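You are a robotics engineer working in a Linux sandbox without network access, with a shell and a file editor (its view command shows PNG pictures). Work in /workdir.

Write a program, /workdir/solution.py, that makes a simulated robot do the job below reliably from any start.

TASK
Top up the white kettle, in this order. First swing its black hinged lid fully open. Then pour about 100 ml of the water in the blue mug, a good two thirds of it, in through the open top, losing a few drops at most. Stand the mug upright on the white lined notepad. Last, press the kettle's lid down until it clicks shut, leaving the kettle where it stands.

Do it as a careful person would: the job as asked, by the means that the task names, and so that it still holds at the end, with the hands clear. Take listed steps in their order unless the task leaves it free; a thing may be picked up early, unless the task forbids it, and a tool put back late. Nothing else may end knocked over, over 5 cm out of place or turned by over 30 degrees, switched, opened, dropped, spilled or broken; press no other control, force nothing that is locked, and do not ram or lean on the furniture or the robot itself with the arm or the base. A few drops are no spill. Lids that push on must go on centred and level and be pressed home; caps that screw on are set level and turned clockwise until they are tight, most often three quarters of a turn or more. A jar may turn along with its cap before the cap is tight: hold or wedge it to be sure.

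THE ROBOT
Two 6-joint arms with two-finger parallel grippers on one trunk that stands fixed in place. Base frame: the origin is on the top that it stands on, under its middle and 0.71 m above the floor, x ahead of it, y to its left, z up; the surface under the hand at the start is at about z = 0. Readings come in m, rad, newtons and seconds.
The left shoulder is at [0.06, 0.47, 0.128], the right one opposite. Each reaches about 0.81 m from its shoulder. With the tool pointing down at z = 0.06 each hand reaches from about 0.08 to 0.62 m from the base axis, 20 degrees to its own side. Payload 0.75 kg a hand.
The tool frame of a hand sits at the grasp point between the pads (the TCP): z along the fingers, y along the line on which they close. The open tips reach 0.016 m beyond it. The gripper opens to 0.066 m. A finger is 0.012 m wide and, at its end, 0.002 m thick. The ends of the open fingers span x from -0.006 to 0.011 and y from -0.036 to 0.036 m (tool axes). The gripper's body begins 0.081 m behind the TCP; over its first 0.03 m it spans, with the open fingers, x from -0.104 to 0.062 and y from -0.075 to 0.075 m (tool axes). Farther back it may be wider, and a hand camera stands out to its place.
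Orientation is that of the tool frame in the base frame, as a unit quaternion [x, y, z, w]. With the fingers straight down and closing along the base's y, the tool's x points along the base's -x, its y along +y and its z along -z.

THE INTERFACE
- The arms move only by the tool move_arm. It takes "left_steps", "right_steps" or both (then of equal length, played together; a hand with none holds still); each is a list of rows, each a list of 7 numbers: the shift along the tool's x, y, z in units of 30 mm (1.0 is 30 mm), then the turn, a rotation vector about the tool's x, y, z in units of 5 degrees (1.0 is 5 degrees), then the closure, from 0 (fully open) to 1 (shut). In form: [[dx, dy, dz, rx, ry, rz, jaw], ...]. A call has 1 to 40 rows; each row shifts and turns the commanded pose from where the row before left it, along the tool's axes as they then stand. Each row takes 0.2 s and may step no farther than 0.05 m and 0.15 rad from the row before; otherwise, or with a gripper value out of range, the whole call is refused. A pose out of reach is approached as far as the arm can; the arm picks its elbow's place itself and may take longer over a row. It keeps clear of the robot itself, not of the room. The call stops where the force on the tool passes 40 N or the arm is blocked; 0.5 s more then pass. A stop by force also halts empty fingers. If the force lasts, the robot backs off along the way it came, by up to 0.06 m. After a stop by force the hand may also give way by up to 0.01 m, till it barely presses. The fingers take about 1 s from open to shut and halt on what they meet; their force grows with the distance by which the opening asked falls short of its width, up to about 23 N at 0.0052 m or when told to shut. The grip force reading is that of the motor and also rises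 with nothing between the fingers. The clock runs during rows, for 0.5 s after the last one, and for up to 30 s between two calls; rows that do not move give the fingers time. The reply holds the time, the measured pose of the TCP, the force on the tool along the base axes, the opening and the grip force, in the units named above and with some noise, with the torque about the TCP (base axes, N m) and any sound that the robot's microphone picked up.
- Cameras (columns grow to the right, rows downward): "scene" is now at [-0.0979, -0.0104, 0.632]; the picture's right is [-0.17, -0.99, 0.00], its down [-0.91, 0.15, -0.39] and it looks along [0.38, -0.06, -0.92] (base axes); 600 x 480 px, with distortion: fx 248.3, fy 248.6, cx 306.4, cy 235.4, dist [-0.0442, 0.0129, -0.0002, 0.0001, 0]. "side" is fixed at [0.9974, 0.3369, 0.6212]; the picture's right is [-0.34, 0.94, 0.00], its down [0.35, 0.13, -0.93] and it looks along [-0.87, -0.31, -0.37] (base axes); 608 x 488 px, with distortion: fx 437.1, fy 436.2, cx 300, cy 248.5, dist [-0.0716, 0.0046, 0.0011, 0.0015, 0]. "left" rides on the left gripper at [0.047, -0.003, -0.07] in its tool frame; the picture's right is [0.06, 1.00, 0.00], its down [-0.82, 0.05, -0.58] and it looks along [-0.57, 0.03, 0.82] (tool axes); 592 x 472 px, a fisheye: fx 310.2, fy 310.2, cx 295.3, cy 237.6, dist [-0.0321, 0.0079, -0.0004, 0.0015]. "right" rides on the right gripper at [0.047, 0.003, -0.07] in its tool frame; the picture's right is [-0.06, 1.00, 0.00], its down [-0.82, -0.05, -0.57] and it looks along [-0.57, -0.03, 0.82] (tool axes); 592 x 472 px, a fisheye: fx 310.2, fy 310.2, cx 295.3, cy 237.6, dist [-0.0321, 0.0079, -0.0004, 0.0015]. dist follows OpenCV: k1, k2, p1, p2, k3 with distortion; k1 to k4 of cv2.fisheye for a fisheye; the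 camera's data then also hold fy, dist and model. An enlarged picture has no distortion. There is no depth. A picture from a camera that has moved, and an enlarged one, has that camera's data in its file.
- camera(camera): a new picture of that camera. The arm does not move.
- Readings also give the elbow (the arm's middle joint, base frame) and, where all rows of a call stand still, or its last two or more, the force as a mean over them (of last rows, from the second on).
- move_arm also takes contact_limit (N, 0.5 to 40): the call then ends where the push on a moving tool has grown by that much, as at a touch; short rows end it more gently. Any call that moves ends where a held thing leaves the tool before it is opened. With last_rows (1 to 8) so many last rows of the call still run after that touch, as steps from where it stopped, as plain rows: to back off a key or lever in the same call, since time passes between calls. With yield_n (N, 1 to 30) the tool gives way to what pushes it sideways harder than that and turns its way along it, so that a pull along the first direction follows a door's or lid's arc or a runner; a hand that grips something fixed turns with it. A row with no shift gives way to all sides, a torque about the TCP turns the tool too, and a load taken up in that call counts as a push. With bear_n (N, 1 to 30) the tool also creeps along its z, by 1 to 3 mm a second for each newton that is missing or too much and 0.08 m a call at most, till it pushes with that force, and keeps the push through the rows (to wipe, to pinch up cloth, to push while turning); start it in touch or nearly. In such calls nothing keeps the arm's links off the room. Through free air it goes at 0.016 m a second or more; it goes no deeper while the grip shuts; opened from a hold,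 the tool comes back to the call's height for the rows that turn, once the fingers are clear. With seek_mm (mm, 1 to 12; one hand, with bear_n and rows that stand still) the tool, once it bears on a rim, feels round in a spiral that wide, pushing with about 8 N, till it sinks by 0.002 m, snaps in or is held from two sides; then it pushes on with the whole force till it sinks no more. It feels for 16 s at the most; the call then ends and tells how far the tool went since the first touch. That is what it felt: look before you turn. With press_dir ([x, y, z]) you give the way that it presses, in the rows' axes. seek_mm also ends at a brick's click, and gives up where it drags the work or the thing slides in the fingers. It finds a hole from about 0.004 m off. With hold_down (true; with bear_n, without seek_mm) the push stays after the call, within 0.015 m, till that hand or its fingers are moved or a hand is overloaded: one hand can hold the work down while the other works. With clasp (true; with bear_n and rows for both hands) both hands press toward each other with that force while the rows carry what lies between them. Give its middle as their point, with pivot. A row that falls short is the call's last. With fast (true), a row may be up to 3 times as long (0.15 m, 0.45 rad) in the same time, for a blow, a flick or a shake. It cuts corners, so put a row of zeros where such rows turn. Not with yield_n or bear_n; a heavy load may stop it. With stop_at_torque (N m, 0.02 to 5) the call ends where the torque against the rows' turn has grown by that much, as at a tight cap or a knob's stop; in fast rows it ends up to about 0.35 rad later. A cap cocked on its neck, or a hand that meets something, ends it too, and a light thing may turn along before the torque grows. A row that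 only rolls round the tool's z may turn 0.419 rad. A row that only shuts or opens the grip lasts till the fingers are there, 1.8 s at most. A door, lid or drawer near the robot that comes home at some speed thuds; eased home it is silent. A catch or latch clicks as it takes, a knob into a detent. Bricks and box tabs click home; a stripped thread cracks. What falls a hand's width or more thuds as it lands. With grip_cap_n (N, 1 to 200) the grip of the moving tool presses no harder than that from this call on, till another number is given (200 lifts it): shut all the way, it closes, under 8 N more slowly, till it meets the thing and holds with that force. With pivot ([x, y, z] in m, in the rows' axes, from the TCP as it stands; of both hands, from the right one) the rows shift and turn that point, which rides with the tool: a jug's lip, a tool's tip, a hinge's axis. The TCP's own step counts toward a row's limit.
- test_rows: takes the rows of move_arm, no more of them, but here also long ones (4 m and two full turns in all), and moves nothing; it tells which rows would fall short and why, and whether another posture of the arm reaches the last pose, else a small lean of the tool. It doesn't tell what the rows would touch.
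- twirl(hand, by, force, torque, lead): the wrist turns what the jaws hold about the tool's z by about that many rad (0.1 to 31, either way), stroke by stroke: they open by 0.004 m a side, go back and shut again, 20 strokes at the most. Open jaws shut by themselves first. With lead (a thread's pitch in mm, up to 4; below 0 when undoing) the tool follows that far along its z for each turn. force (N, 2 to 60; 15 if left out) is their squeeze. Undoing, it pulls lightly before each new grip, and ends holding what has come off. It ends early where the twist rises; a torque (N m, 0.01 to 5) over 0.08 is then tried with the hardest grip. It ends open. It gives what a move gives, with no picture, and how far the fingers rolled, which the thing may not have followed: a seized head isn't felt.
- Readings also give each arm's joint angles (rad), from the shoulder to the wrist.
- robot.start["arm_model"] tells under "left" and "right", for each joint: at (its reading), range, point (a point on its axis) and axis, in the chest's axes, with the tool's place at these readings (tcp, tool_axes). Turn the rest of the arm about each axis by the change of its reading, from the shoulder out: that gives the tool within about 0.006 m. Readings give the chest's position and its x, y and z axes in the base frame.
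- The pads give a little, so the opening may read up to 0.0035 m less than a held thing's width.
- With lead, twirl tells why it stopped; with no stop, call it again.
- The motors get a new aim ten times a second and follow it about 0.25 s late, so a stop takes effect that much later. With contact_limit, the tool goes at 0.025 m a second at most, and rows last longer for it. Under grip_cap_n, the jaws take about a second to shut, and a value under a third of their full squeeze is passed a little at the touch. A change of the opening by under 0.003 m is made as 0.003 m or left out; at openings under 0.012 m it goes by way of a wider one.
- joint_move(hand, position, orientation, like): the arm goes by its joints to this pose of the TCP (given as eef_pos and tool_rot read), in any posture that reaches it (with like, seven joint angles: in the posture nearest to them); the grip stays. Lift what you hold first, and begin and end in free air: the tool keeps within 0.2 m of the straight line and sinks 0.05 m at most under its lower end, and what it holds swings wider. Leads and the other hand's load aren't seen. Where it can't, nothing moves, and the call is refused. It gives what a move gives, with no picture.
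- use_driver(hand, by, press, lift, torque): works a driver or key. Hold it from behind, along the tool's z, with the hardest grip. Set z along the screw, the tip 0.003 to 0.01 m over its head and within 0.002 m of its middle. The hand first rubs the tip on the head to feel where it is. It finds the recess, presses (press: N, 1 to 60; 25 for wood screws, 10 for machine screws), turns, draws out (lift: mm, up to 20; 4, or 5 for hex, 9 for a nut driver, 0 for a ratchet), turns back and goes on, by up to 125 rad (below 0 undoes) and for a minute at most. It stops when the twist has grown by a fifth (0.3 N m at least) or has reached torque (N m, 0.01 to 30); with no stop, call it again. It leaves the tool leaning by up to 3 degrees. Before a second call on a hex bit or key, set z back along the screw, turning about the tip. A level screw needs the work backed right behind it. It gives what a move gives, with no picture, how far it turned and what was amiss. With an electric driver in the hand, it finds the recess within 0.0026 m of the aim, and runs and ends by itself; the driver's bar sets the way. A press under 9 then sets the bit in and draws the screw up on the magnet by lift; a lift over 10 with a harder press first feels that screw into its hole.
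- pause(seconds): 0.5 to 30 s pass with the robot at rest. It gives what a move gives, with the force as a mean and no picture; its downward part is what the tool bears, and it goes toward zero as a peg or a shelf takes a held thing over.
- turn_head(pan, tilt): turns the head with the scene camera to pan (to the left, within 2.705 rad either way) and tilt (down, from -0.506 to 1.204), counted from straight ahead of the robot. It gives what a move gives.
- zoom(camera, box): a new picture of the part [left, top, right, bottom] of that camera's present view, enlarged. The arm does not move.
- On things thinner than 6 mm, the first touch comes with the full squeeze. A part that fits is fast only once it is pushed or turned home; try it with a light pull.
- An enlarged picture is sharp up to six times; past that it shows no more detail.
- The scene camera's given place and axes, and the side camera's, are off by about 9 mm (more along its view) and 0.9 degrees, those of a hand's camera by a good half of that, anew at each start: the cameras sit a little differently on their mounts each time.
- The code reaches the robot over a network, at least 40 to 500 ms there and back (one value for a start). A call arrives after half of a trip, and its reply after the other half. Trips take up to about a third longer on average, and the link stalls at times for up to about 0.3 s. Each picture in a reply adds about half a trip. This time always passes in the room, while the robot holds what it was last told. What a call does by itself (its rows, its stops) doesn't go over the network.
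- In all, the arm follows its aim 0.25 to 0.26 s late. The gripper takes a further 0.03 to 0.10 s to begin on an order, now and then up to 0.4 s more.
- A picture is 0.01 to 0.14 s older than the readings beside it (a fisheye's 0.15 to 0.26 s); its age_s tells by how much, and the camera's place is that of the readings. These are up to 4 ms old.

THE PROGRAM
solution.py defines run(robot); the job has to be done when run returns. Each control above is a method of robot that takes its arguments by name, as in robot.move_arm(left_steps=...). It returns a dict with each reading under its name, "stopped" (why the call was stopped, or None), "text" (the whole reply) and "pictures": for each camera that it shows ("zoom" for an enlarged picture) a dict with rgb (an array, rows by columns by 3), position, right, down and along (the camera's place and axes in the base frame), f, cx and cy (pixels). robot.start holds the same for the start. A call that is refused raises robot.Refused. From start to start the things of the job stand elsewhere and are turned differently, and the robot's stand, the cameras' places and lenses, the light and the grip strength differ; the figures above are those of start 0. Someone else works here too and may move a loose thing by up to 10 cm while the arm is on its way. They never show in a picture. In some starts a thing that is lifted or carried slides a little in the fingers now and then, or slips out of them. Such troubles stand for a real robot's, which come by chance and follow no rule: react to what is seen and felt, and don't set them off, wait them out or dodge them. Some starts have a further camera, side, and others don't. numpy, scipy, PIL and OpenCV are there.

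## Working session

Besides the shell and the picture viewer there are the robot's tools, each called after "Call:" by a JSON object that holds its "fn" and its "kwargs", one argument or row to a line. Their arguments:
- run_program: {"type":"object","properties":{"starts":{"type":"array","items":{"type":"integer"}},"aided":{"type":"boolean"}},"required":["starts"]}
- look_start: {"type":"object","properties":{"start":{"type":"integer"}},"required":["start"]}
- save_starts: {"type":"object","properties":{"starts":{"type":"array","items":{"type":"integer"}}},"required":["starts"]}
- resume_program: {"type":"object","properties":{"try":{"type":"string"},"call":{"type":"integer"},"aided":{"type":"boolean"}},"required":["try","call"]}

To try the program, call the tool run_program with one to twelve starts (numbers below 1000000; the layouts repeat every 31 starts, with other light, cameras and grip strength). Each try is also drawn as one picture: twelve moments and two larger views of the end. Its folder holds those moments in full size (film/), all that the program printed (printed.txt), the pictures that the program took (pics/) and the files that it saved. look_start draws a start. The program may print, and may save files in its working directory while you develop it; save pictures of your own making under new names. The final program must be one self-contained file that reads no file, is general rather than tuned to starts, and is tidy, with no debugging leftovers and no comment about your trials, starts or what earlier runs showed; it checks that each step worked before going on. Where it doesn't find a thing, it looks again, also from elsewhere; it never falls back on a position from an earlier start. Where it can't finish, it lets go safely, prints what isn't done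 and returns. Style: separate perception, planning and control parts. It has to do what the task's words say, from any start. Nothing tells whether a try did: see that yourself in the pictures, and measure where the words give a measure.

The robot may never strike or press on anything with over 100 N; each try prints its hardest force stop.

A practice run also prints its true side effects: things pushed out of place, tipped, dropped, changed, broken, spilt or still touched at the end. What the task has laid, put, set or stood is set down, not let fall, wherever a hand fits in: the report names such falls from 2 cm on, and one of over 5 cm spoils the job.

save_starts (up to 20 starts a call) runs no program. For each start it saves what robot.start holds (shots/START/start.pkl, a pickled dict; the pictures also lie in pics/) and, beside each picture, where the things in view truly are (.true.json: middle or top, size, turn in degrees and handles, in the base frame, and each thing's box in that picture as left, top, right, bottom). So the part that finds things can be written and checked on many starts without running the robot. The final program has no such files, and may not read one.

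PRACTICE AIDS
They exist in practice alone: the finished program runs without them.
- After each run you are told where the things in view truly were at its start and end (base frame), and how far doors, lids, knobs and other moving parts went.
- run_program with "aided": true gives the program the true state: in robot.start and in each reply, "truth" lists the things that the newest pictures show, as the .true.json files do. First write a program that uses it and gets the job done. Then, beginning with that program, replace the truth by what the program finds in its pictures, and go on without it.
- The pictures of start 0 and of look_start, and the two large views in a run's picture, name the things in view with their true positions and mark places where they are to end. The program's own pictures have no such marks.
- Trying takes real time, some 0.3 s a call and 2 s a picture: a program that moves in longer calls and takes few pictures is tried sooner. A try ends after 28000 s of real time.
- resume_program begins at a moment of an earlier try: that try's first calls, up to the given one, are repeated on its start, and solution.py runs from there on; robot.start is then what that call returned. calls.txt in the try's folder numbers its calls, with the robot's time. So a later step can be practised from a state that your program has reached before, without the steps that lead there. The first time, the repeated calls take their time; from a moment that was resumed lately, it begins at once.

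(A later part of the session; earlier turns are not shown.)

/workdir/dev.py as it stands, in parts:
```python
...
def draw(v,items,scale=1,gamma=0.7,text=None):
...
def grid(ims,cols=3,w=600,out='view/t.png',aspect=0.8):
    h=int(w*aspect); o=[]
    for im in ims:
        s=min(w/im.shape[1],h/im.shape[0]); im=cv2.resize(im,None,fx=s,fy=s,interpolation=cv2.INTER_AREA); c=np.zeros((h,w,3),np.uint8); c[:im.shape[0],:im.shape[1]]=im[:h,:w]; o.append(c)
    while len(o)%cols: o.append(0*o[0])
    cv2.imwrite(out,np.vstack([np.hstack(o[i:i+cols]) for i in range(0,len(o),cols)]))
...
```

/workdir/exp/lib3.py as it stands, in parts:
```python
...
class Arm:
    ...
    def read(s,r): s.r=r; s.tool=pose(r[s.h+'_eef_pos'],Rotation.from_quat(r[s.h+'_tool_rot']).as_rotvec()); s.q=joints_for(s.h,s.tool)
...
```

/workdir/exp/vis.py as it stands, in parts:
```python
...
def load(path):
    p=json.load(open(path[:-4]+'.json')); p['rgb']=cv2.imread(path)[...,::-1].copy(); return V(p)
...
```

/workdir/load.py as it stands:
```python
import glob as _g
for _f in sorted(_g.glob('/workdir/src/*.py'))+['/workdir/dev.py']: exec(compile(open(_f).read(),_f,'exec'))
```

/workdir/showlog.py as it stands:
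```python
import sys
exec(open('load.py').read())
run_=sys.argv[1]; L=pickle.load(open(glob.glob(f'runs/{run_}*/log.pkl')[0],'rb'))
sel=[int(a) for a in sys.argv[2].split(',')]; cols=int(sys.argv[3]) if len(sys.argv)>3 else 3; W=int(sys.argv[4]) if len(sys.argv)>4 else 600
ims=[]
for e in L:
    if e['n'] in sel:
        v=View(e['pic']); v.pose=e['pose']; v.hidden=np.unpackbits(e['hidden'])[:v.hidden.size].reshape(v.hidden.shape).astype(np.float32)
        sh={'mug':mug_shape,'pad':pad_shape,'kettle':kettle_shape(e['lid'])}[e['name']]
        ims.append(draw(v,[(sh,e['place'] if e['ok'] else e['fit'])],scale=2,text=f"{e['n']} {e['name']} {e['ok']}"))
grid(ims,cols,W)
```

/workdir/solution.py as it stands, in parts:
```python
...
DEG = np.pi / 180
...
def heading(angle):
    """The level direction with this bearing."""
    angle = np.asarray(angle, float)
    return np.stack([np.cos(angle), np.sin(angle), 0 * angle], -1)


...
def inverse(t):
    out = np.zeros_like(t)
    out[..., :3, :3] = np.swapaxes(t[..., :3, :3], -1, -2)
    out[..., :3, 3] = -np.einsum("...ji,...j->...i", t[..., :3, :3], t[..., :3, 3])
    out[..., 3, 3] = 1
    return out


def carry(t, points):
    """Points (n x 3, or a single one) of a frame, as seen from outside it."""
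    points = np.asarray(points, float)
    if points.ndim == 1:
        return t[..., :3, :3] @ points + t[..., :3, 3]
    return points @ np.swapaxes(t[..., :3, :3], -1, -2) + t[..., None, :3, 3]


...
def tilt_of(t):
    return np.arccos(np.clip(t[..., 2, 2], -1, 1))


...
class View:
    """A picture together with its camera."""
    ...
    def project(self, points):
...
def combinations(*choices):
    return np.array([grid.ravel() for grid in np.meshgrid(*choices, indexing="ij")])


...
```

```bash
cd /workdir; sed -n '/== take_mug/,/== stand_mug/p' runs/015_start0/printed.txt
```

```text
== take_mug right  cpu 23
    50 mv r 0.03  [ 0.6  2.4 -2.2 -0.5 -0.5 -0.2]
  51 t119 right mug ok 0.89 n115 h1.0 err [-1.5 -6.1 -0.5] tilt 0.0/0
    52 mv r 0.03  [ 0.6 -1.4 -0.1  0.1  0.1  0.5]
  53 t124 right mug ok 0.93 n107 h0.95 err [-1.3 -7.2 -0.5] tilt 0.0/0
    54 mv r 0.01  [ 1.   0.   2.1  0.2 -0.2  0.1]
  55 t126 right mug ok 0.97 n108 h1.0 err [-1.4 -7.3 -0.5] tilt 0.0/0
    56 mv r 0.01  [ 0.4 -0.1  0.2  0.1 -0.2 -0.4]
    57 mv r 0.01  [-0.8  0.3 -0.4 -0.1  0.5  0.5]
    58 mv r 0.01  [ 1.  -0.2 -1.1 -0.2 -0.3 -0.2]
    fingers right (0,) 0.0053
  60 t134 right mug ok 0.97 n70 h0.94 err [-1.4 -8.6 -1.1] tilt 0.6/0 grip r36.4 z77.5 lean0.6
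    61 mv r 0.01  [-1.6 -1.9 -4.5 -0.8  0.8 -0.4]
  62 t138 right mug ok 0.99 n72 h0.94 err [-1.7 -7.5 -0.9] tilt 0.9/1 grip r36.5 z77.9 lean1.0
    63 mv r 0.016  [ 0.9  1.5  2.8  0.4 -0.1  0.5]
  64 t140 right mug ok 0.99 n72 h0.94 err [-0.8 -8.  -1.4] tilt 0.5/1 grip r36.6 z77.8 lean1.2
    water_seen 135.59549158218186
== tip right lip -121 askew -0 way 90 0.0 0.02 to 76.6 cpu 28
    65 mv r 0.016  [-3.7  0.9  1.2 -0.2 -0.4  0. ]
  66 t146 scene kettle ok 0.77 n114 h0.98 err [-5.8 -4.1  0. ] tilt 0.0/0 yaw 0.2 lid 82.0 at [0.206, 0.041] 98.0
  67 t146 right mug ok 0.99 n72 h0.94 err [-5.  -3.3  0.5] tilt 48.5/48 grip r36.6 z77.6 lean1.1
    68 mv r 0.004  [ 0.6 -0.1  0.7  0.1 -0.   0. ]
    69 mv r 0.004  [  0.5   4.7 -12.1  -1.2   0.5   0.1]
  70 t152 right mug ok 0.97 n71 h0.88 err [-5.8 -3.3 -0.6] tilt 52.6/52 grip r36.6 z77.7 lean1.1
    71 mv r 0.004  [ 0.1  0.8  0.   0.2 -0.   0.2]
    72 mv r 0.004  [-0.5  0.3  0.  -0.3  0.2 -0.2]
    73 mv r 0.004  [ 0.8 -0.8  0.7  0.1 -0.2 -0. ]
  74 t159 right mug ok 0.97 n71 h0.88 err [-6.8 -3.4  0.1] tilt 61.2/61 grip r36.6 z77.5 lean1.2
    75 mv r 0.004  [-1.2  0.3  2.5  0.3  0.  -0. ]
    76 mv r 0.004  [ 0.5  0.1 -1.4  0.  -0.2  0. ]
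    77 mv r 0.004  [ 0.1 -0.2 -0.6 -0.1  0.3  0.1]
  78 t166 right mug ok 0.99 n72 h0.94 err [-6.4 -3.3 -0.6] tilt 68.5/68 grip r36.6 z77.5 lean1.1
    79 mv r 0.004  [ 0.4 -0.9  3.6  0.3 -0.4 -0.3]
    80 mv r 0.004  [ 0.3 -1.3 -0.3  0.   0.  -0.1]
    81 mv r 0.004  [-0.3 -0.5  3.7  0.3  0.1  0. ]
  82 t172 right mug ok 0.99 n72 h0.94 err [-7.3 -3.1 -0.8] tilt 76.5/76 grip r36.6 z77.3 lean1.1
  83 t172 right mug ok 0.99 n72 h0.94 err [-7.4 -3.3  0. ] tilt 76.5/76 grip r36.6 z77.3 lean1.1
    85 mv r 0.01  [ 0.2 -2.2  3.7  0.6 -0.3  0.2]
    87 mv r 0.01  [ 0.1 -0.4  0.3 -0.1  0.1 -0. ]
    88 mv r 0.01  [  1.    4.5 -10.4  -1.3   0.5  -0.2]
   reached 76.39 holds 30.6
    89 mv r 0.016  [-0.  -3.7 11.7  1.5 -0.9 -0.1]
    90 mv r 0.01  [ 0.1 -0.7 -2.1 -0.3  0.2 -0.1]
  91 t190 right mug ok 0.99 n72 h0.94 err [-1.5 -5.  -1. ] tilt 0.4/0 grip r36.6 z77.9 lean1.2
    water_seen 44.98414966538429
== tip right lip -121 askew 0 way 90 0.0 0.02 to 78.7 cpu 31
    92 mv r 0.016  [-2.   1.7  2.2  0.2  0.2  0.6]
  93 t196 scene kettle ok 0.74 n110 h0.98 err [-5.9 -4.1  0. ] tilt 0.0/0 yaw 0.2 lid 81.8 at [0.206, 0.041] 98.0
  94 t196 right mug ok 0.99 n72 h0.94 err [-5.3 -3.2 -0.1] tilt 49.9/50 grip r36.6 z77.7 lean1.1
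    95 mv r 0.004  [ 0.3 -0.5 -1.2 -0.  -0.1 -0.1]
    96 mv r 0.004  [ -0.1   4.  -10.2  -1.4   0.5  -0. ]
  97 t207 right mug ok 0.99 n72 h0.94 err [-7.2 -3.1 -0.3] tilt 70.0/69 grip r36.6 z77.5 lean1.1
    98 mv r 0.004  [ 0.4  1.  -0.8  0.  -0.2  0.1]
    99 mv r 0.004  [-0.6 -0.6  2.2  0.4  0.  -0.3]
    100 mv r 0.004  [ 1.1 -1.5  2.2  0.1 -0.  -0.1]
  101 t214 right mug ok 0.97 n71 h0.88 err [-8.1 -3.5 -0.5] tilt 78.8/78 grip r36.6 z77.4 lean1.0
  102 t214 right mug ok 0.97 n71 h0.88 err [-8.1 -3.7 -0.7] tilt 78.7/78 grip r36.6 z77.4 lean1.0
    104 mv r 0.01  [-0.  -3.4  6.8  0.9 -0.3  0.1]
    106 mv r 0.01  [ 0.2 -0.2 -0.6 -0.1  0.2  0.1]
    107 mv r 0.01  [ 1.6  5.5 -8.9 -1.1  0.2 -0.2]
   reached 78.72 holds 22.5
    108 mv r 0.016  [-0.  -1.6  2.9  0.7 -0.3  0. ]
    109 mv r 0.01  [-1.  -3.3  3.6  0.4 -0.1  0. ]
  110 t232 right mug ok 1.00 n72 h1.0 err [-0.1 -3.9 -1.2] tilt 0.5/1 grip r36.7 z78.1 lean1.1
    water_seen 35.72867468807667
poured about 100 of 136 ml
== stand_mug   cpu 33
```

View /workdir/runs/015_start0/film.png

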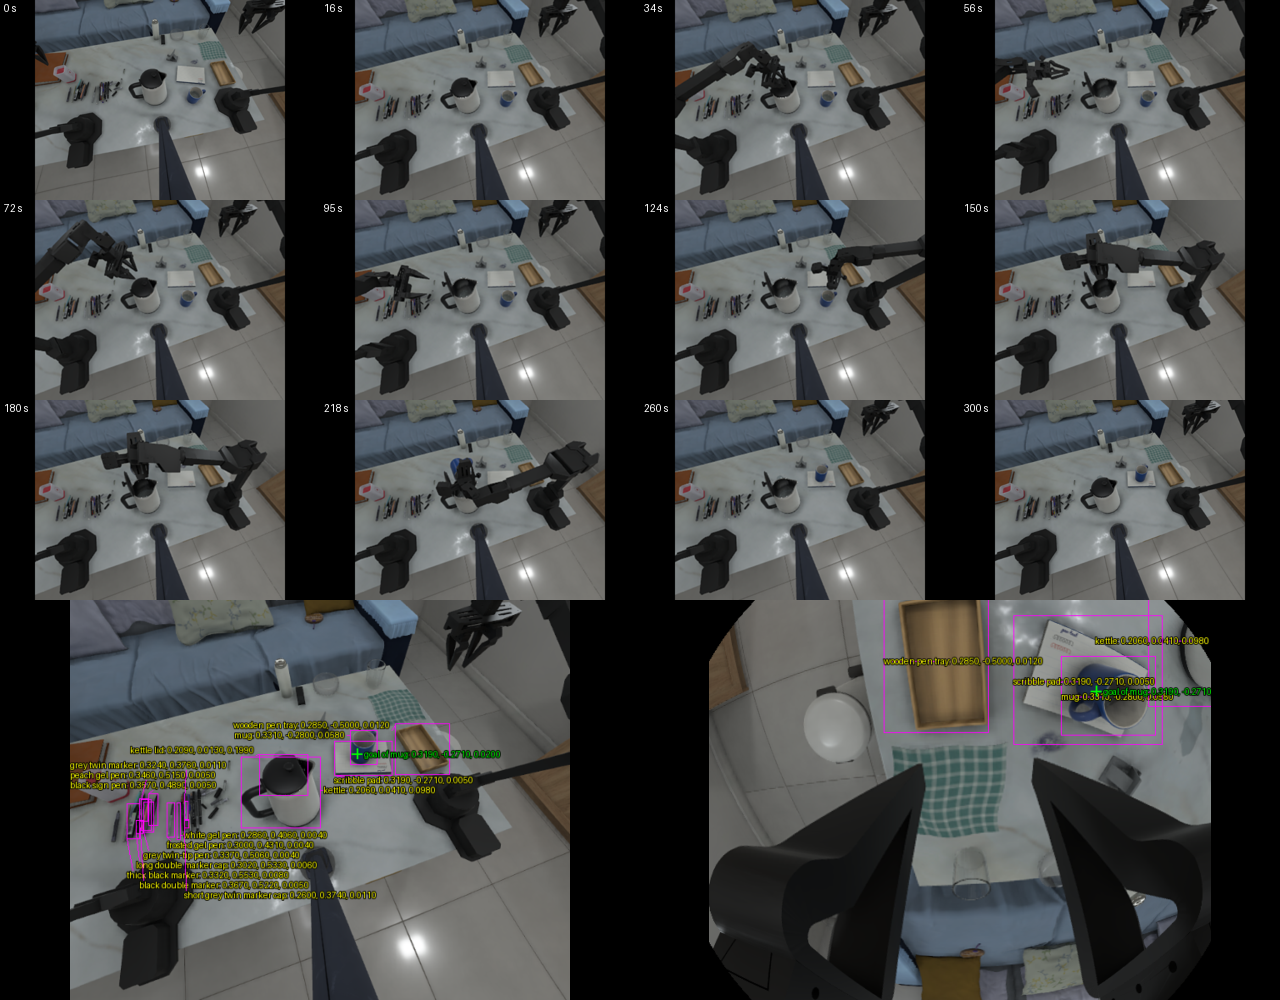

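```bash
cd /workdir; sed -n '/== open_lid/,/== take_mug/p' runs/015_start0/printed.txt | grep -v " mv "; OMP_NUM_THREADS=1 python showlog.py 015 66,67,70,74,78,82,97,101,110 3 600
```

```text
== open_lid   cpu 14
  7 t21 left kettle ok 0.91 n70 h0.97 err [-5.6 -7.8  0. ] tilt 0.0/0 yaw 0.8 lid -0.0 at [0.206, 0.041] 97.0
  9 t25 left kettle ok 0.92 n67 h0.86 err [-5.5 -7.8  0. ] tilt 0.0/0 yaw 0.7 lid -0.0 at [0.206, 0.041] 97.0
  11 t27 left kettle ok 0.90 n56 h0.83 err [-5.3 -7.9  0. ] tilt 0.0/0 yaw 0.7 lid -0.0 at [0.206, 0.041] 97.0
  13 t29 left kettle ok 0.82 n47 h0.44 err [-5.2 -7.9  0. ] tilt 0.0/0 yaw 0.7 lid -0.0 at [0.206, 0.041] 97.0
    fingers left (0,) 0.0232
== swing_lid left {'turn': 330, 'shut_lean': 20, 'open_lean': 20} cpu 16
    fingers left (0.04,) 0.0403
  23 t51 left kettle ok 0.85 n55 hNone err [-4.1 -5.4  0. ] tilt 0.0/0 yaw 0.5 lid 82.0 at [0.206, 0.041] 98.0
  25 t56 left kettle ok 0.90 n88 h1.0 err [-4.6 -5.8  0. ] tilt 0.0/0 yaw 0.4 lid 82.0 at [0.206, 0.041] 98.0
    lid_angle_seen 2.0
open_lid: the lid is not fully open
== take_stock   cpu 17
  27 t56 scene kettle ok 0.75 n76 h0.98 err [-4.5 -6.3  0. ] tilt 0.0/0 yaw 0.5 lid 82.0 at [0.206, 0.041] 98.0
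  28 t56 scene mug ok 0.98 n123 h1.0 err [ 1.2 -2.2 -0.5] tilt 0.0/0
  29 t56 scene pad ok 1.00 n80 hNone err [ 2.9 -0.4  0. ] tilt 0.0/0
== open_lid   cpu 17
     ! 30 heard: click
  31 t67 left kettle ok 0.73 n53 h0.9 err [-4.  -6.3  0. ] tilt 0.0/0 yaw 0.4 lid -0.0 at [0.206, 0.041] 98.0
  33 t72 left kettle ok 0.92 n58 h0.84 err [-4.1 -6.5  0. ] tilt 0.0/0 yaw 0.4 lid -0.0 at [0.206, 0.041] 98.0
  35 t74 left kettle ok 0.82 n46 h0.53 err [-4.1 -6.5  0. ] tilt 0.0/0 yaw 0.5 lid -0.0 at [0.206, 0.041] 98.0
    fingers left (0,) 0.0232
== swing_lid left {'turn': 330, 'shut_lean': 20, 'open_lean': 20} cpu 18
    fingers left (0.04,) 0.0403
  42 t92 left kettle ok 0.85 n57 hNone err [-3.8 -5.   0. ] tilt 0.0/0 yaw 1.0 lid 82.0 at [0.206, 0.041] 98.0
  44 t95 left kettle ok 0.86 n83 h0.96 err [-4.5 -5.1  0. ] tilt 0.0/0 yaw 0.6 lid 82.0 at [0.206, 0.041] 98.0
    lid_angle_seen 84.0
== pour_water   cpu 19
  47 t108 right kettle ok 0.68 n88 hNone err [-3.7 -4.   0. ] tilt 0.0/0 yaw 0.8 lid 82.0 at [0.206, 0.041] 98.0
  49 t113 right kettle ok 0.83 n126 h1.0 err [-5.4 -4.   0. ] tilt 0.0/0 yaw 0.4 lid 82.0 at [0.206, 0.041] 98.0
== take_mug right  cpu 23
```

View /workdir/view/t.png

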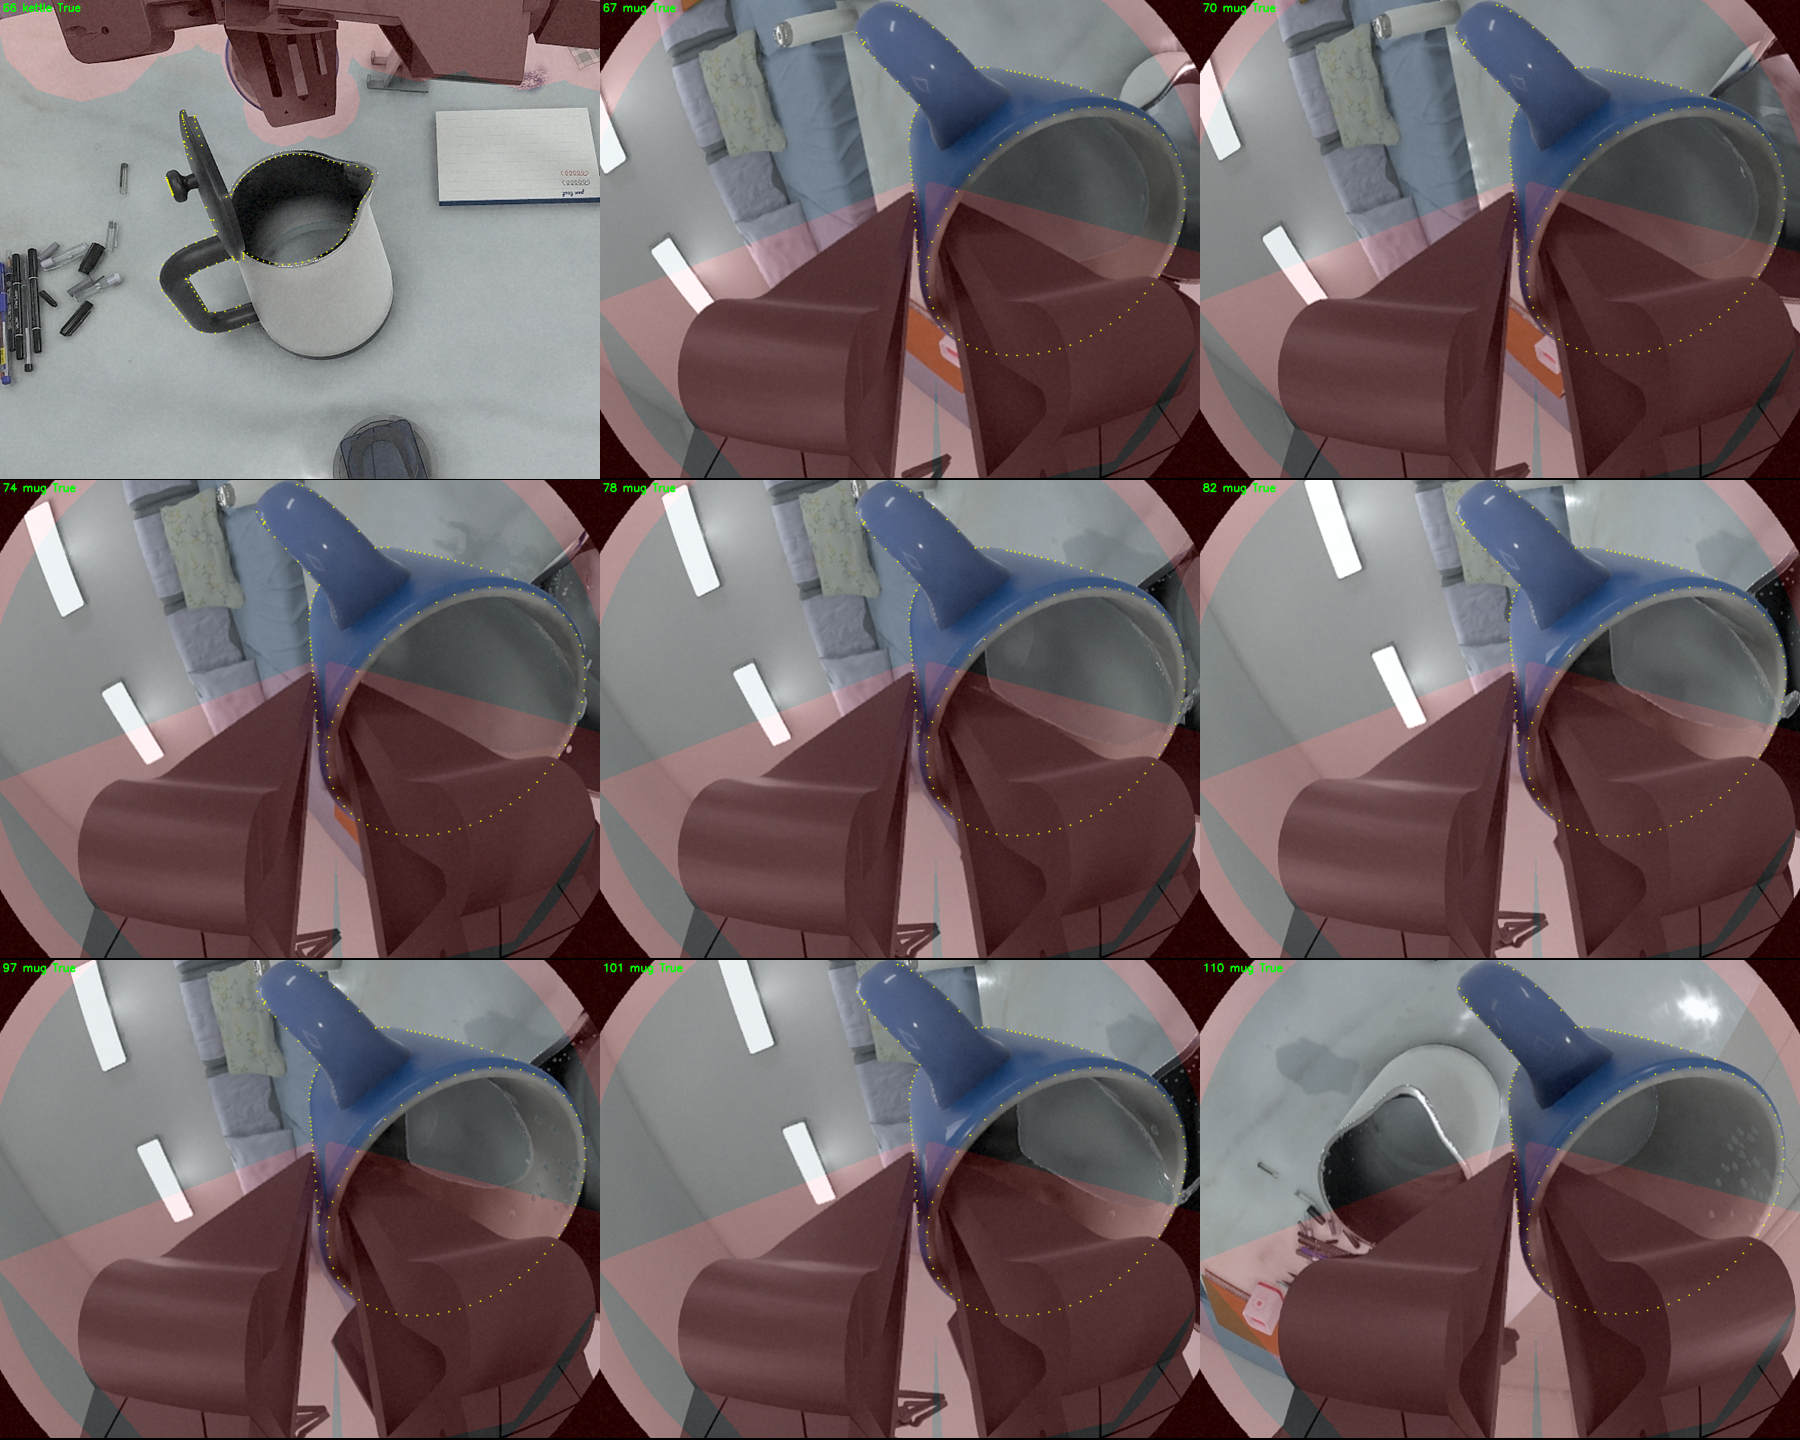

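```bash
cd /workdir; cat > exp/t_puddle.py <<'EOF'
exec(open('load.py').read())
L=pickle.load(open('runs/015_start0/log.pkl','rb'))
E={e['n']:e for e in L}
K=E[66]['place']
e=E[110]; v=View(e['pic']); v.pose=e['pose']
g=combinations(np.arange(0.1,0.5,0.002),np.arange(-0.2,0.2,0.002),[0]).T
uv=v.project(g); t=np.array([(1315-1200)*592/600,(1063-960)*592/600]); p=g[np.argmin(np.linalg.norm(uv-t,axis=1))]
print('puddle',p,'in kettle',carry(inverse(K),p))
for n in (70,74,78,82):
    M=E[n]['place']; lip=-121*DEG
    print(n,tilt_of(M)/DEG,'lip',carry(inverse(K)@M,0.039*heading(lip)+0.095*Z).round(3),'foot',carry(inverse(K)@M,0.037*heading(lip)).round(3))
ims=[draw(View(E[n]['pic']),[],2) for n in (70,74,78,110)]
grid(ims,2,900)
EOF
OMP_NUM_THREADS=1 python exp/t_puddle.py; ls exp runs; grep -n -i "pour\|tilt" runs/013*/solution.py | tail -30
```

```text
puddle [0.382 0.008 0.   ] in kettle [-0.02668298 -0.1757662   0.        ]
70 52.638786833833954 lip [-0.016 -0.001  0.25 ] foot [-0.017 -0.077  0.194]
74 61.23990861696505 lip [-0.021 -0.     0.249] foot [-0.021 -0.084  0.205]
78 68.51428237433724 lip [-0.021  0.     0.237] foot [-0.02  -0.089  0.204]
82 76.5001724937564 lip [-0.02   0.001  0.232] foot [-0.02  -0.092  0.212]
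exp:
an1.py
an2.py
an3.py
devhook.py
e1.py
e2.py
e3.py
e4.py
e5.py
e6.py
g1.py
g2.py
g3.py
g4.py
g5.py
kfit.py
kfit2.py
kviews.pkl
lib.py
lib2.py
lib3.py
mfit.py
shapes0.py
t_far.py
t_find.py
t_handle.py
t_lag.py
t_level0.py
t_lid.py
t_plan.py
t_puddle.py
t_survey.py
v1.py
vis.py

runs:
003_start0
004_start0
005_start0
006_start0
007_start18
008_start18
009_start18
010_start0
011_start0
012_start18
013_start0
013_start7
014_start0
015_start0
runs/013_start0/solution.py:85:def tilt_of(t):
runs/013_start0/solution.py:126:                     bearing(m[..., :3, 2]), tilt_of(m), np.arctan2(m[..., 2, 1], -m[..., 2, 0])], -1)
runs/013_start0/solution.py:470:def plan_route(hand, start, goal, room, tool_balls, max_tilt=np.pi):
runs/013_start0/solution.py:473:    Near its ends a route may be as tight as they are. max_tilt bounds the tool's angle from plumb."""
runs/013_start0/solution.py:478:    max_tilt = max(max_tilt, np.pi - tilt_of(tool_at(hand, ends)).min() + 0.02)
runs/013_start0/solution.py:486:        return (clear & (freedom(joints) >= least_freedom) & (np.pi - tilt_of(tool) <= max_tilt)).all(-1)
runs/013_start0/solution.py:551:    def route(s,T,room,tb,tilt=np.pi,**kw):
runs/013_start0/solution.py:552:        w=plan_route(s.h,s.q,joints_for(s.h,T),room,tb,tilt)
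runs/013_start7/solution.py:85:def tilt_of(t):
runs/013_start7/solution.py:126:                     bearing(m[..., :3, 2]), tilt_of(m), np.arctan2(m[..., 2, 1], -m[..., 2, 0])], -1)
runs/013_start7/solution.py:470:def plan_route(hand, start, goal, room, tool_balls, max_tilt=np.pi):
runs/013_start7/solution.py:473:    Near its ends a route may be as tight as they are. max_tilt bounds the tool's angle from plumb."""
runs/013_start7/solution.py:478:    max_tilt = max(max_tilt, np.pi - tilt_of(tool_at(hand, ends)).min() + 0.02)
runs/013_start7/solution.py:486:        return (clear & (freedom(joints) >= least_freedom) & (np.pi - tilt_of(tool) <= max_tilt)).all(-1)
runs/013_start7/solution.py:551:    def route(s,T,room,tb,tilt=np.pi,**kw):
runs/013_start7/solution.py:552:        w=plan_route(s.h,s.q,joints_for(s.h,T),room,tb,tilt)
```

View /workdir/view/t.png

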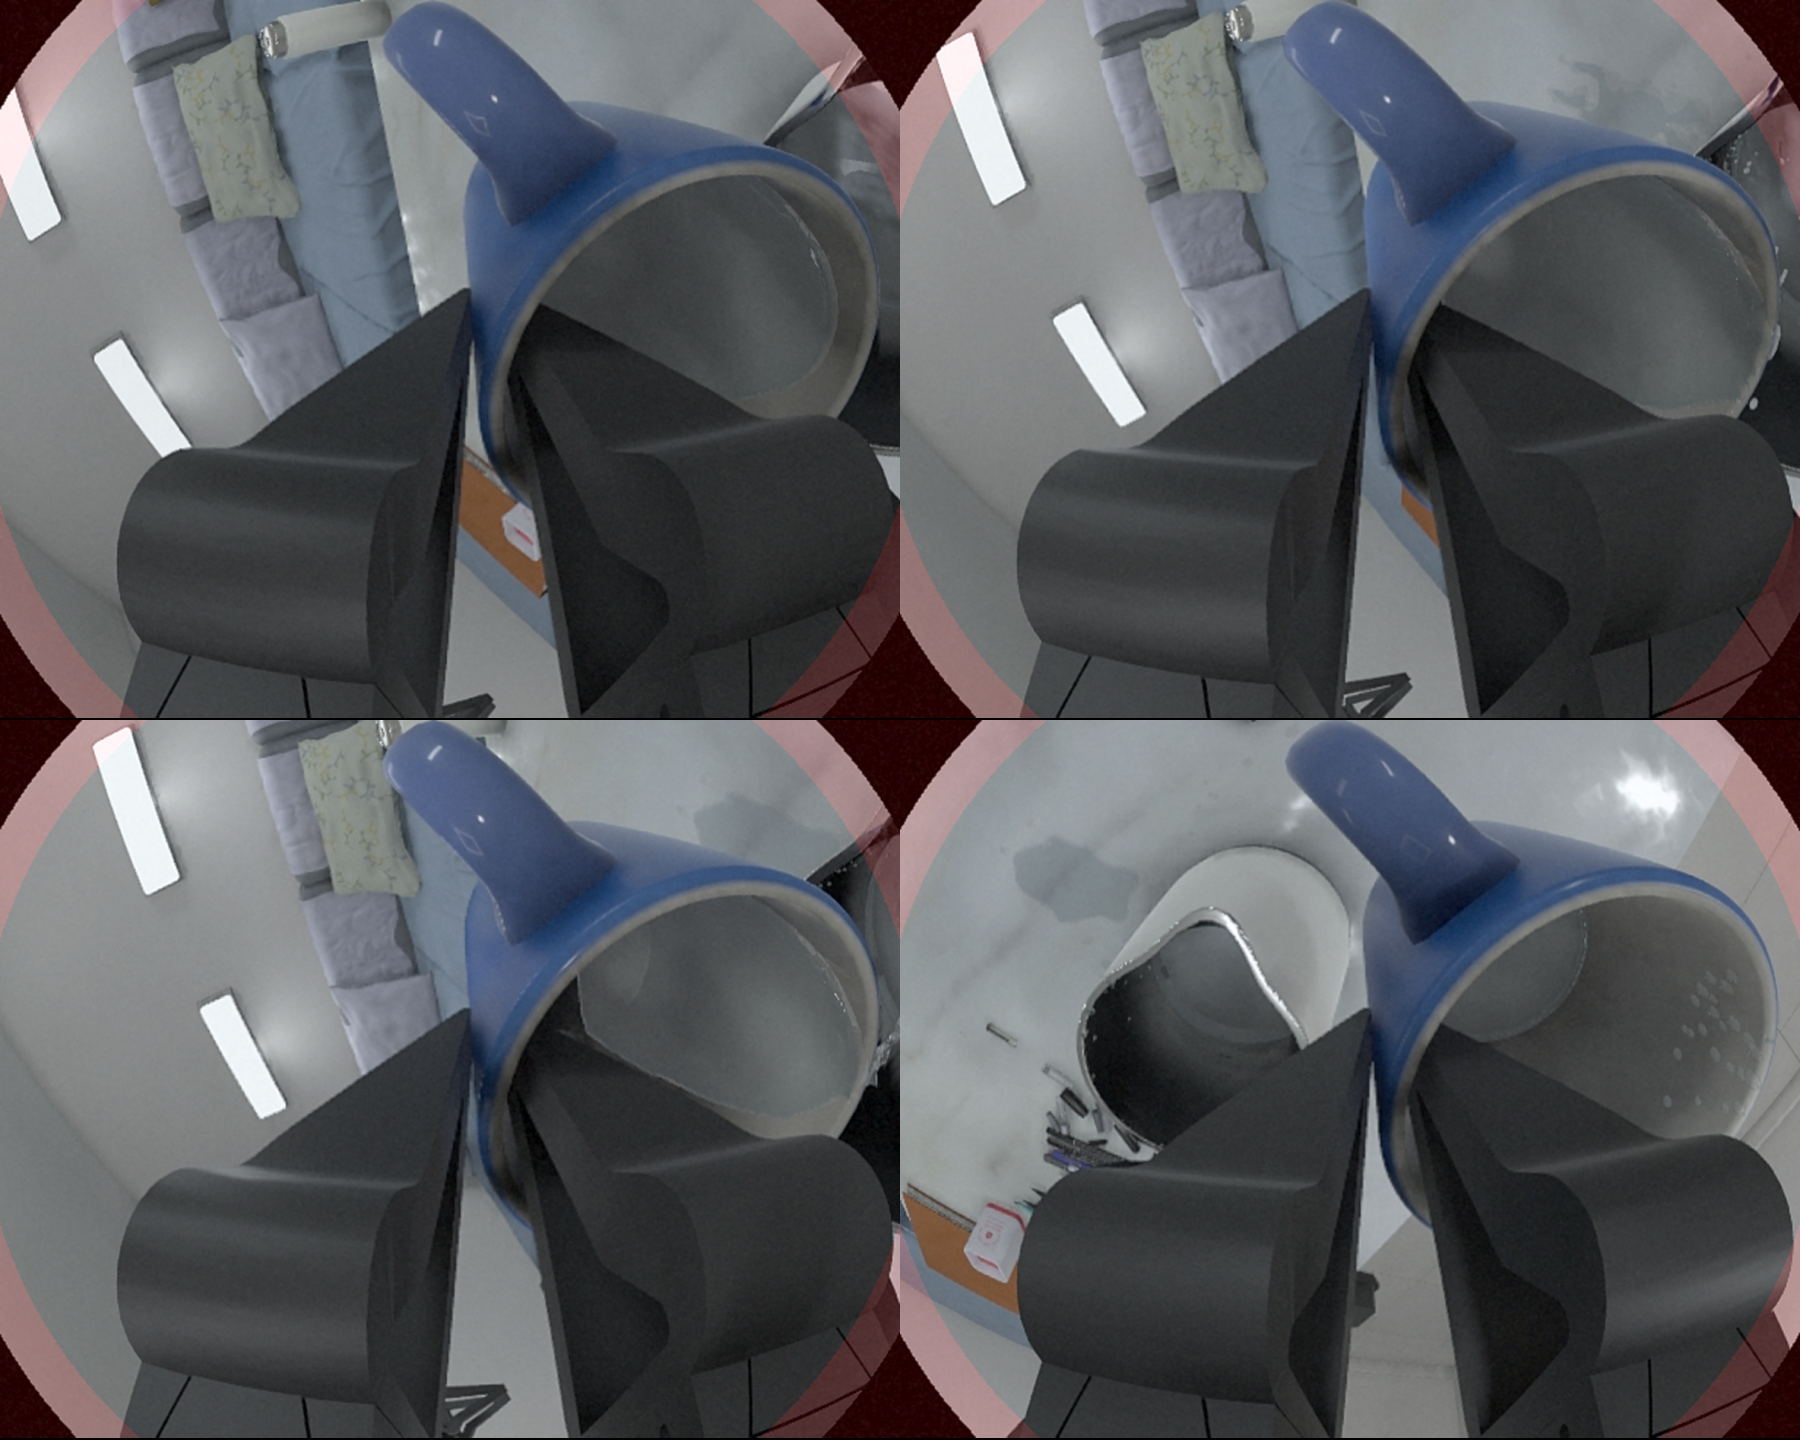

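```bash
cd /workdir; for r in runs/009* runs/01[0-2]*; do echo "#### $r"; tail -n 45 $r/solution.py | grep -n -i "pour\|tilt" | head -12; done; echo; tail -n 42 runs/012_start18/solution.py; tail -n 40 runs/012_start18/printed.txt
```

```text
#### runs/009_start18
29:        v=zoom(robot,st,'side',a.read[:3,3]-Z*0.02,0.25); m=v.truth['mug']; print('      mug',m['centre'],'yaw',m['yaw'],'tilt',m['tilt']); return m
40:        if m1['tilt']<15:
43:                a.to(spin(ax,35*DEG,c)@up,turn=0.07); v=a.look(); F=fit_shape(v,mug_edges,v.tool@inverse(G),[0.004]*3+[0.1]*3); print('   ingrip',ax,fmt(difference(inverse(G),inverse(v.tool)@F.pose)),round(F.share,2),F.count,'seen tilt',round(tilt_of(F.pose)/DEG,1)); mug_now()
#### runs/010_start0
25:        v=zoom(robot,st,'side',knob+Z*0.02,0.22); print('    lid',v.truth['kettle lid']['now'],v.truth['kettle']['centre'],v.truth['kettle']['tilt']); return v.truth['kettle lid']['now']
#### runs/011_start0
23:        v=zoom(robot,st,'side',knob+Z*0.02,0.22); print('    lid',v.truth['kettle lid']['now'],v.truth['kettle']['centre'],v.truth['kettle']['tilt']); return v.truth['kettle lid']['now']
#### runs/012_start18
11:def pour_pose(K,delta,lam,th,back=0.022):
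24:    for th in (0,35,55,75): print(th,ik('right',pour_pose(K,delta,lam,th*DEG)@G))
33:    P=lambda th:pour_pose(K,delta,lam,th*DEG)@G
38:        a.look(); a.show(str(th)); print('   read tilt',tilt_of(a.read@inverse(G))/DEG); mug_now()

    a=np.radians(t['yaw']); c=np.array(t['centre'])-0.019*heading(a); return pose([c[0],c[1],0],Z*a)
def run(robot):
    try: main(robot)
    finally: pickle.dump(LOG,open('log.pkl','wb'))
def rim(phi,depth,flip):
    r=heading(phi); tip=r*0.0365+Z*(0.095-depth)
    return frame(tip,-Z,r*flip)@pose([-0.005,0,-0.016])
def pour_pose(K,delta,lam,th,back=0.022):
    h=np.interp(th,np.radians([0,35,55,75]),[0.12,0.075,0.04,0.028])
    lip=K+Z*(0.196+h)-back*heading(delta)
    return pose(lip)@spin(np.cross(Z,heading(delta)),th)@spin(Z,delta-lam)@pose(-0.039*heading(lam)-Z*0.095)
def main(robot):
    st=pickle.load(open('/workdir/shots/18/start.pkl','rb'))
    a=Arm(robot,'right',st)
    def mug_now(cam='side'):
        v=zoom(robot,st,cam,a.read[:3,3]-Z*0.04,0.25); m=v.truth['mug']; print('      mug',m); return m
    m={'centre':[0.101,-0.148,0.048],'yaw':-124}
    M=mug_truth(m); y=m['yaw']*DEG; K=np.array([0.294,-0.059,0]); delta=200*DEG
    phi=20*DEG-y; lam=phi+np.pi; print('lam',wrap(lam)/DEG)
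    G=min([rim(phi,0.033,1),rim(phi,0.033,-1)],key=lambda G:(M@G)[1,0])
    for th in (0,35,55,75): print(th,ik('right',pour_pose(K,delta,lam,th*DEG)@G))
    zoom(robot,st,'scene',M[:3,3]+Z*0.06,0.14)
    back=pose([0,0,-0.07]); a.jump(pose(Z*0.03)@M@G@back); a.to(M@G@back,jaw=0.4)
    for b in (back,pose([0,0,-0.035])):
        v=a.look(); F=fit_shape(v,mug_edges,M,[0.012]*3+[0.06,0.06,0.01]); print('   fit',fmt(difference(M,F.pose)),round(F.share,2),F.count); M=F.pose
        a.rel(M@G@pose([0,0,-0.035]) if b is back else M@G,step=0.01)
    a.settle(M@G); a.show('at'); a.grip(1,grip_cap_n=200); a.show('grip'); v=a.look()
    a.to(pose(Z*0.035)@a.cmd,step=0.01); a.show('lift'); v=a.look()
    a.to(pose(Z*0.23)@a.cmd,step=0.02); a.show('up')
    P=lambda th:pour_pose(K,delta,lam,th*DEG)@G
    S=pose([0,-0.14,0]); a.to(pose([0.15,-0.25,0.3]-a.cmd[:3,3])@a.cmd,step=0.02); a.to(S@P(0),step=0.02,turn=0.06); a.path([S@P(t) for t in range(5,36,5)]+[P(35),P(40)],step=0.015,turn=0.06); a.settle(P(40)); a.show('pre'); a.look(); mug_now(); mug_now('scene')
    last=40
    for th in (48,54,58,62,66,70):
        off=difference(a.read,a.cmd); a.path([nudged(P(t),off) for t in np.arange(last+1,th+.1,1)]); last=th
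        a.look(); a.show(str(th)); print('   read tilt',tilt_of(a.read@inverse(G))/DEG); mug_now()
    mug_now('scene')
    a.path([nudged(P(t),off) for t in np.arange(last-5,34,-5)]+[S@P(35),S@P(0)],step=0.015); a.look(); mug_now('scene')
    pad=pose([0.367,-0.27,0.01])@spin(Z,delta-lam)
    a.to(pose(Z*0.2)@pad@G,step=0.02); a.to(pose(Z*0.04)@pad@G,step=0.02); a.look(); a.show('over'); mug_now()
    for i in range(8):
        a.to(pose(-Z*0.007)@a.cmd,step=0.004); a.show('down')
    mug_now(); a.grip(0.4); a.to(a.cmd@back); a.look(); a.to(pose([0,-0.15,0.1])@a.cmd); zoom(robot,st,'scene',pad[:3,3]+Z*0.06,0.14)
   fit [17.2 -7.  -4.9 -1.7 -3.9  0. ] 0.74 95
   fit [-1.5  1.1  2.3  0.1 -0.6  0. ] 0.73 93
at 31.6 [ 0.1534 -0.1179  0.0769] err [ 0.4 -0.7 -0.4 -0.1  0.4  0.1] F [0.4, 1.6, 6.0] gap 0.0401 0.0 []
grip 33.2 [ 0.1531 -0.118   0.0757] err [ 0.1 -0.8 -1.6 -0.3  0.1  0.4] F [-0.9, -7.4, 2.8] gap 0.0041 33.3 []
lift 34.8 [ 0.1523 -0.1214  0.0916] err [ -0.7  -4.2 -20.7  -3.    0.6  -0.1] F [0.5, 0.8, -13.5] gap 0.0041 33.2 []
up 37.9 [ 0.1528 -0.1163  0.3341] err [-0.2  0.9 -8.2 -0.9  0.1 -0.1] F [-2.7, -14.7, -17.7] gap 0.0041 33.0 []
pre 51.3 [ 0.3776 -0.0224  0.2975] err [  7.6   3.7 -36.   -4.6   1.4   0.3] F [2.9, 0.2, -9.7] gap 0.0041 32.9 []
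      mug {'name': 'mug', 'centre': [0.36, -0.041, 0.24], 'size': [0.116, 0.078, 0.095], 'yaw': -118.0, 'tilt': 39, 'foot_top_z': [0.159, 0.32], 'handles': [[0.335, -0.083, 0.217]]}
      mug {'name': 'mug', 'centre': [0.36, -0.041, 0.24], 'size': [0.116, 0.078, 0.095], 'yaw': -118.0, 'tilt': 39, 'foot_top_z': [0.159, 0.32], 'handles': [[0.335, -0.083, 0.217]]}
48 53.9 [ 0.3679 -0.0229  0.2991] err [  3.2   6.  -29.9  -3.4   1.9  -0.2] F [9.2, 19.9, 4.9] gap 0.0037 32.9 []
   read tilt 47.999405076332515
      mug {'name': 'mug', 'centre': [0.359, -0.04, 0.237], 'size': [0.116, 0.078, 0.095], 'yaw': -115.0, 'tilt': 47, 'foot_top_z': [0.154, 0.32], 'handles': [[0.335, -0.081, 0.21]]}
54 56.0 [ 0.362  -0.0249  0.3004] err [ -2.4   8.  -18.4  -1.2   1.6   0.3] F [3.2, 15.8, 7.6] gap 0.0041 33.4 []
   read tilt 55.05063177418069
      mug {'name': 'mug', 'centre': [0.357, -0.041, 0.237], 'size': [0.116, 0.078, 0.095], 'yaw': -115.0, 'tilt': 50, 'foot_top_z': [0.153, 0.321], 'handles': [[0.334, -0.081, 0.208]]}
58 57.7 [ 0.3597 -0.026   0.3009] err [-6.8 10.2 -6.7  0.6  1.   0.8] F [0.3, 18.1, 12.0] gap 0.0048 33.3 []
   read tilt 59.15843671157407
      mug {'name': 'mug', 'centre': [0.357, -0.042, 0.238], 'size': [0.116, 0.078, 0.095], 'yaw': -116.0, 'tilt': 51, 'foot_top_z': [0.153, 0.322], 'handles': [[0.334, -0.08, 0.207]]}
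62 59.4 [ 0.3589 -0.0298  0.3021] err [-8.3  9.9  4.9  1.6  0.   1.4] F [-0.3, 17.6, 15.9] gap 0.0048 33.0 []
   read tilt 63.31388548195342
      mug {'name': 'mug', 'centre': [0.361, -0.047, 0.238], 'size': [0.116, 0.078, 0.095], 'yaw': -112.0, 'tilt': 55, 'foot_top_z': [0.153, 0.322], 'handles': [[0.34, -0.085, 0.205]]}
66 61.0 [ 0.3564 -0.0331  0.3024] err [-8.3  7.8 15.9  2.  -0.9  1.5] F [-0.3, 15.9, 20.5] gap 0.0048 32.9 []
   read tilt 67.05214683401513
      mug {'name': 'mug', 'centre': [0.365, -0.05, 0.237], 'size': [0.116, 0.078, 0.095], 'yaw': -108.0, 'tilt': 61, 'foot_top_z': [0.153, 0.321], 'handles': [[0.347, -0.087, 0.202]]}
70 62.7 [ 0.3545 -0.0342  0.3001] err [-6.1  6.  23.9  2.1 -2.2  1.5] F [-1.0, 13.6, 24.8] gap 0.0037 33.3 []
   read tilt 71.17305859429037
      mug {'name': 'mug', 'centre': [0.371, -0.051, 0.235], 'size': [0.116, 0.078, 0.095], 'yaw': -101.0, 'tilt': 67, 'foot_top_z': [0.152, 0.318], 'handles': [[0.356, -0.088, 0.198]]}
      mug {'name': 'mug', 'centre': [0.371, -0.051, 0.235], 'size': [0.116, 0.078, 0.095], 'yaw': -101.0, 'tilt': 67, 'foot_top_z': [0.152, 0.318], 'handles': [[0.356, -0.088, 0.197]]}
      mug {'name': 'mug', 'centre': [0.337, -0.188, 0.262], 'size': [0.116, 0.078, 0.095], 'yaw': -123.0, 'tilt': 4, 'foot_top_z': [0.211, 0.313], 'handles': [[0.308, -0.233, 0.269]]}
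over 72.6 [ 0.3983 -0.253   0.1248] err [-1.3 -0.2 -3.2 -0.3  0.6 -0. ] F [0.8, 0.5, 3.2] gap 0.0037 33.2 []
      mug {'name': 'mug', 'centre': [0.35, -0.276, 0.095], 'size': [0.116, 0.078, 0.095], 'yaw': -126.0, 'tilt': 4, 'foot_top_z': [0.043, 0.147], 'handles': [[0.319, -0.32, 0.101]]}
down 73.9 [ 0.3989 -0.2528  0.1168] err [-0.7  0.  -4.2 -0.3  0.6 -0. ] F [0.3, 1.2, 2.2] gap 0.0037 33.2 []
down 74.8 [ 0.3985 -0.2526  0.1101] err [-1.1  0.2 -3.9 -0.3  0.5 -0. ] F [1.1, 0.1, 2.9] gap 0.0037 32.9 []
down 75.8 [ 0.3985 -0.2527  0.1028] err [-1.1  0.1 -4.2 -0.3  0.5 -0. ] F [1.8, 0.0, 2.7] gap 0.0037 33.3 []
down 76.8 [ 0.3983 -0.2529  0.0954] err [-1.3 -0.1 -4.6 -0.3  0.6 -0. ] F [1.2, 1.8, 2.9] gap 0.0037 32.9 []
down 77.8 [ 0.3986 -0.2527  0.088 ] err [-1.   0.1 -5.  -0.3  0.6  0.1] F [2.0, 0.7, 2.5] gap 0.0037 32.8 []
down 78.8 [ 0.3995 -0.2515  0.0867] err [-0.1  1.3  0.7  0.   0.3 -0. ] F [4.0, 3.8, 13.1] gap 0.0037 33.4 []
down 79.8 [ 0.3992 -0.2491  0.0856] err [-0.4  3.7  6.6  0.7 -0.2 -0.2] F [5.6, 4.8, 21.8] gap 0.0037 32.8 []
down 80.8 [ 0.4018 -0.2476  0.085 ] err [ 2.2  5.2 13.   1.3 -1.2 -0.1] F [6.4, 4.1, 29.2] gap 0.0044 32.9 []
      mug {'name': 'mug', 'centre': [0.353, -0.273, 0.06], 'size': [0.116, 0.078, 0.095], 'yaw': -126.0, 'tilt': 4, 'foot_top_z': [0.008, 0.112], 'handles': [[0.323, -0.316, 0.071]]}
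```

```bash
cd /workdir; sed -n '1,6p;62,72p' runs/015_start0/calls.txt | cut -c1-260; wc -l runs/015_start0/calls.txt; cat exp/t_lag.py | head -60
```

```text
1 1.6 s turn_head
2 1.9 s camera
3 10.6 s zoom
4 13.9 s zoom
5 16.3 s zoom
6 21.3 s move_arm
62 138.0 s camera
63 139.7 s move_arm
64 140.0 s camera
65 145.8 s move_arm
66 146.0 s zoom
67 146.8 s camera
68 149.6 s move_arm
69 152.4 s move_arm
70 152.7 s camera
71 155.5 s move_arm
72 157.3 s move_arm
143 runs/015_start0/calls.txt
exec(open('load.py').read())
for run in ('013_start0','013_start7'):
    L=pickle.load(open(f'runs/{run}/log.pkl','rb'))
    for h in HANDS:
        R=[r for k,r in L if k=='move' and r['h']==h and r['tag'] not in('swing','settle') and len(r['aims'])>3 and (r['gap']>0.03 or r['tag']=='carry')]
        if len(R)<10: continue
        e=np.array([r['q']-r['aims'][-1] for r in R]); d=np.array([r['aims'][-1]-r['aims'][-min(4,len(r['aims']))] for r in R]); q=np.array([r['q'] for r in R]); ld=np.array([r['gap']<0.01 for r in R])
        def z(q,p): return carry(tool_at(SHOULDER[h],q),np.array(p))[...,2]
        g=lambda p:np.stack([(z(q+1e-5*np.eye(6)[j],p)-z(q,p))/1e-5 for j in range(6)],1)
        g1=g([0,0,-0.12]); g2=g([0,0,0.03]); print(run,h,len(R),ld.sum())
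        for j in range(6):
            A=np.c_[np.tanh(d[:,j]/0.01),g1[:,j]*~ld,g2[:,j]*ld]; c=np.linalg.lstsq(A,e[:,j],rcond=1e-3)[0]
            print('  ',j,np.round(c/DEG,2),'raw',round(e[:,j].std()/DEG,2),'res',round((e[:,j]-A@c).std()/DEG,2),'max',round(np.abs(e[:,j]).max()/DEG,2))
```

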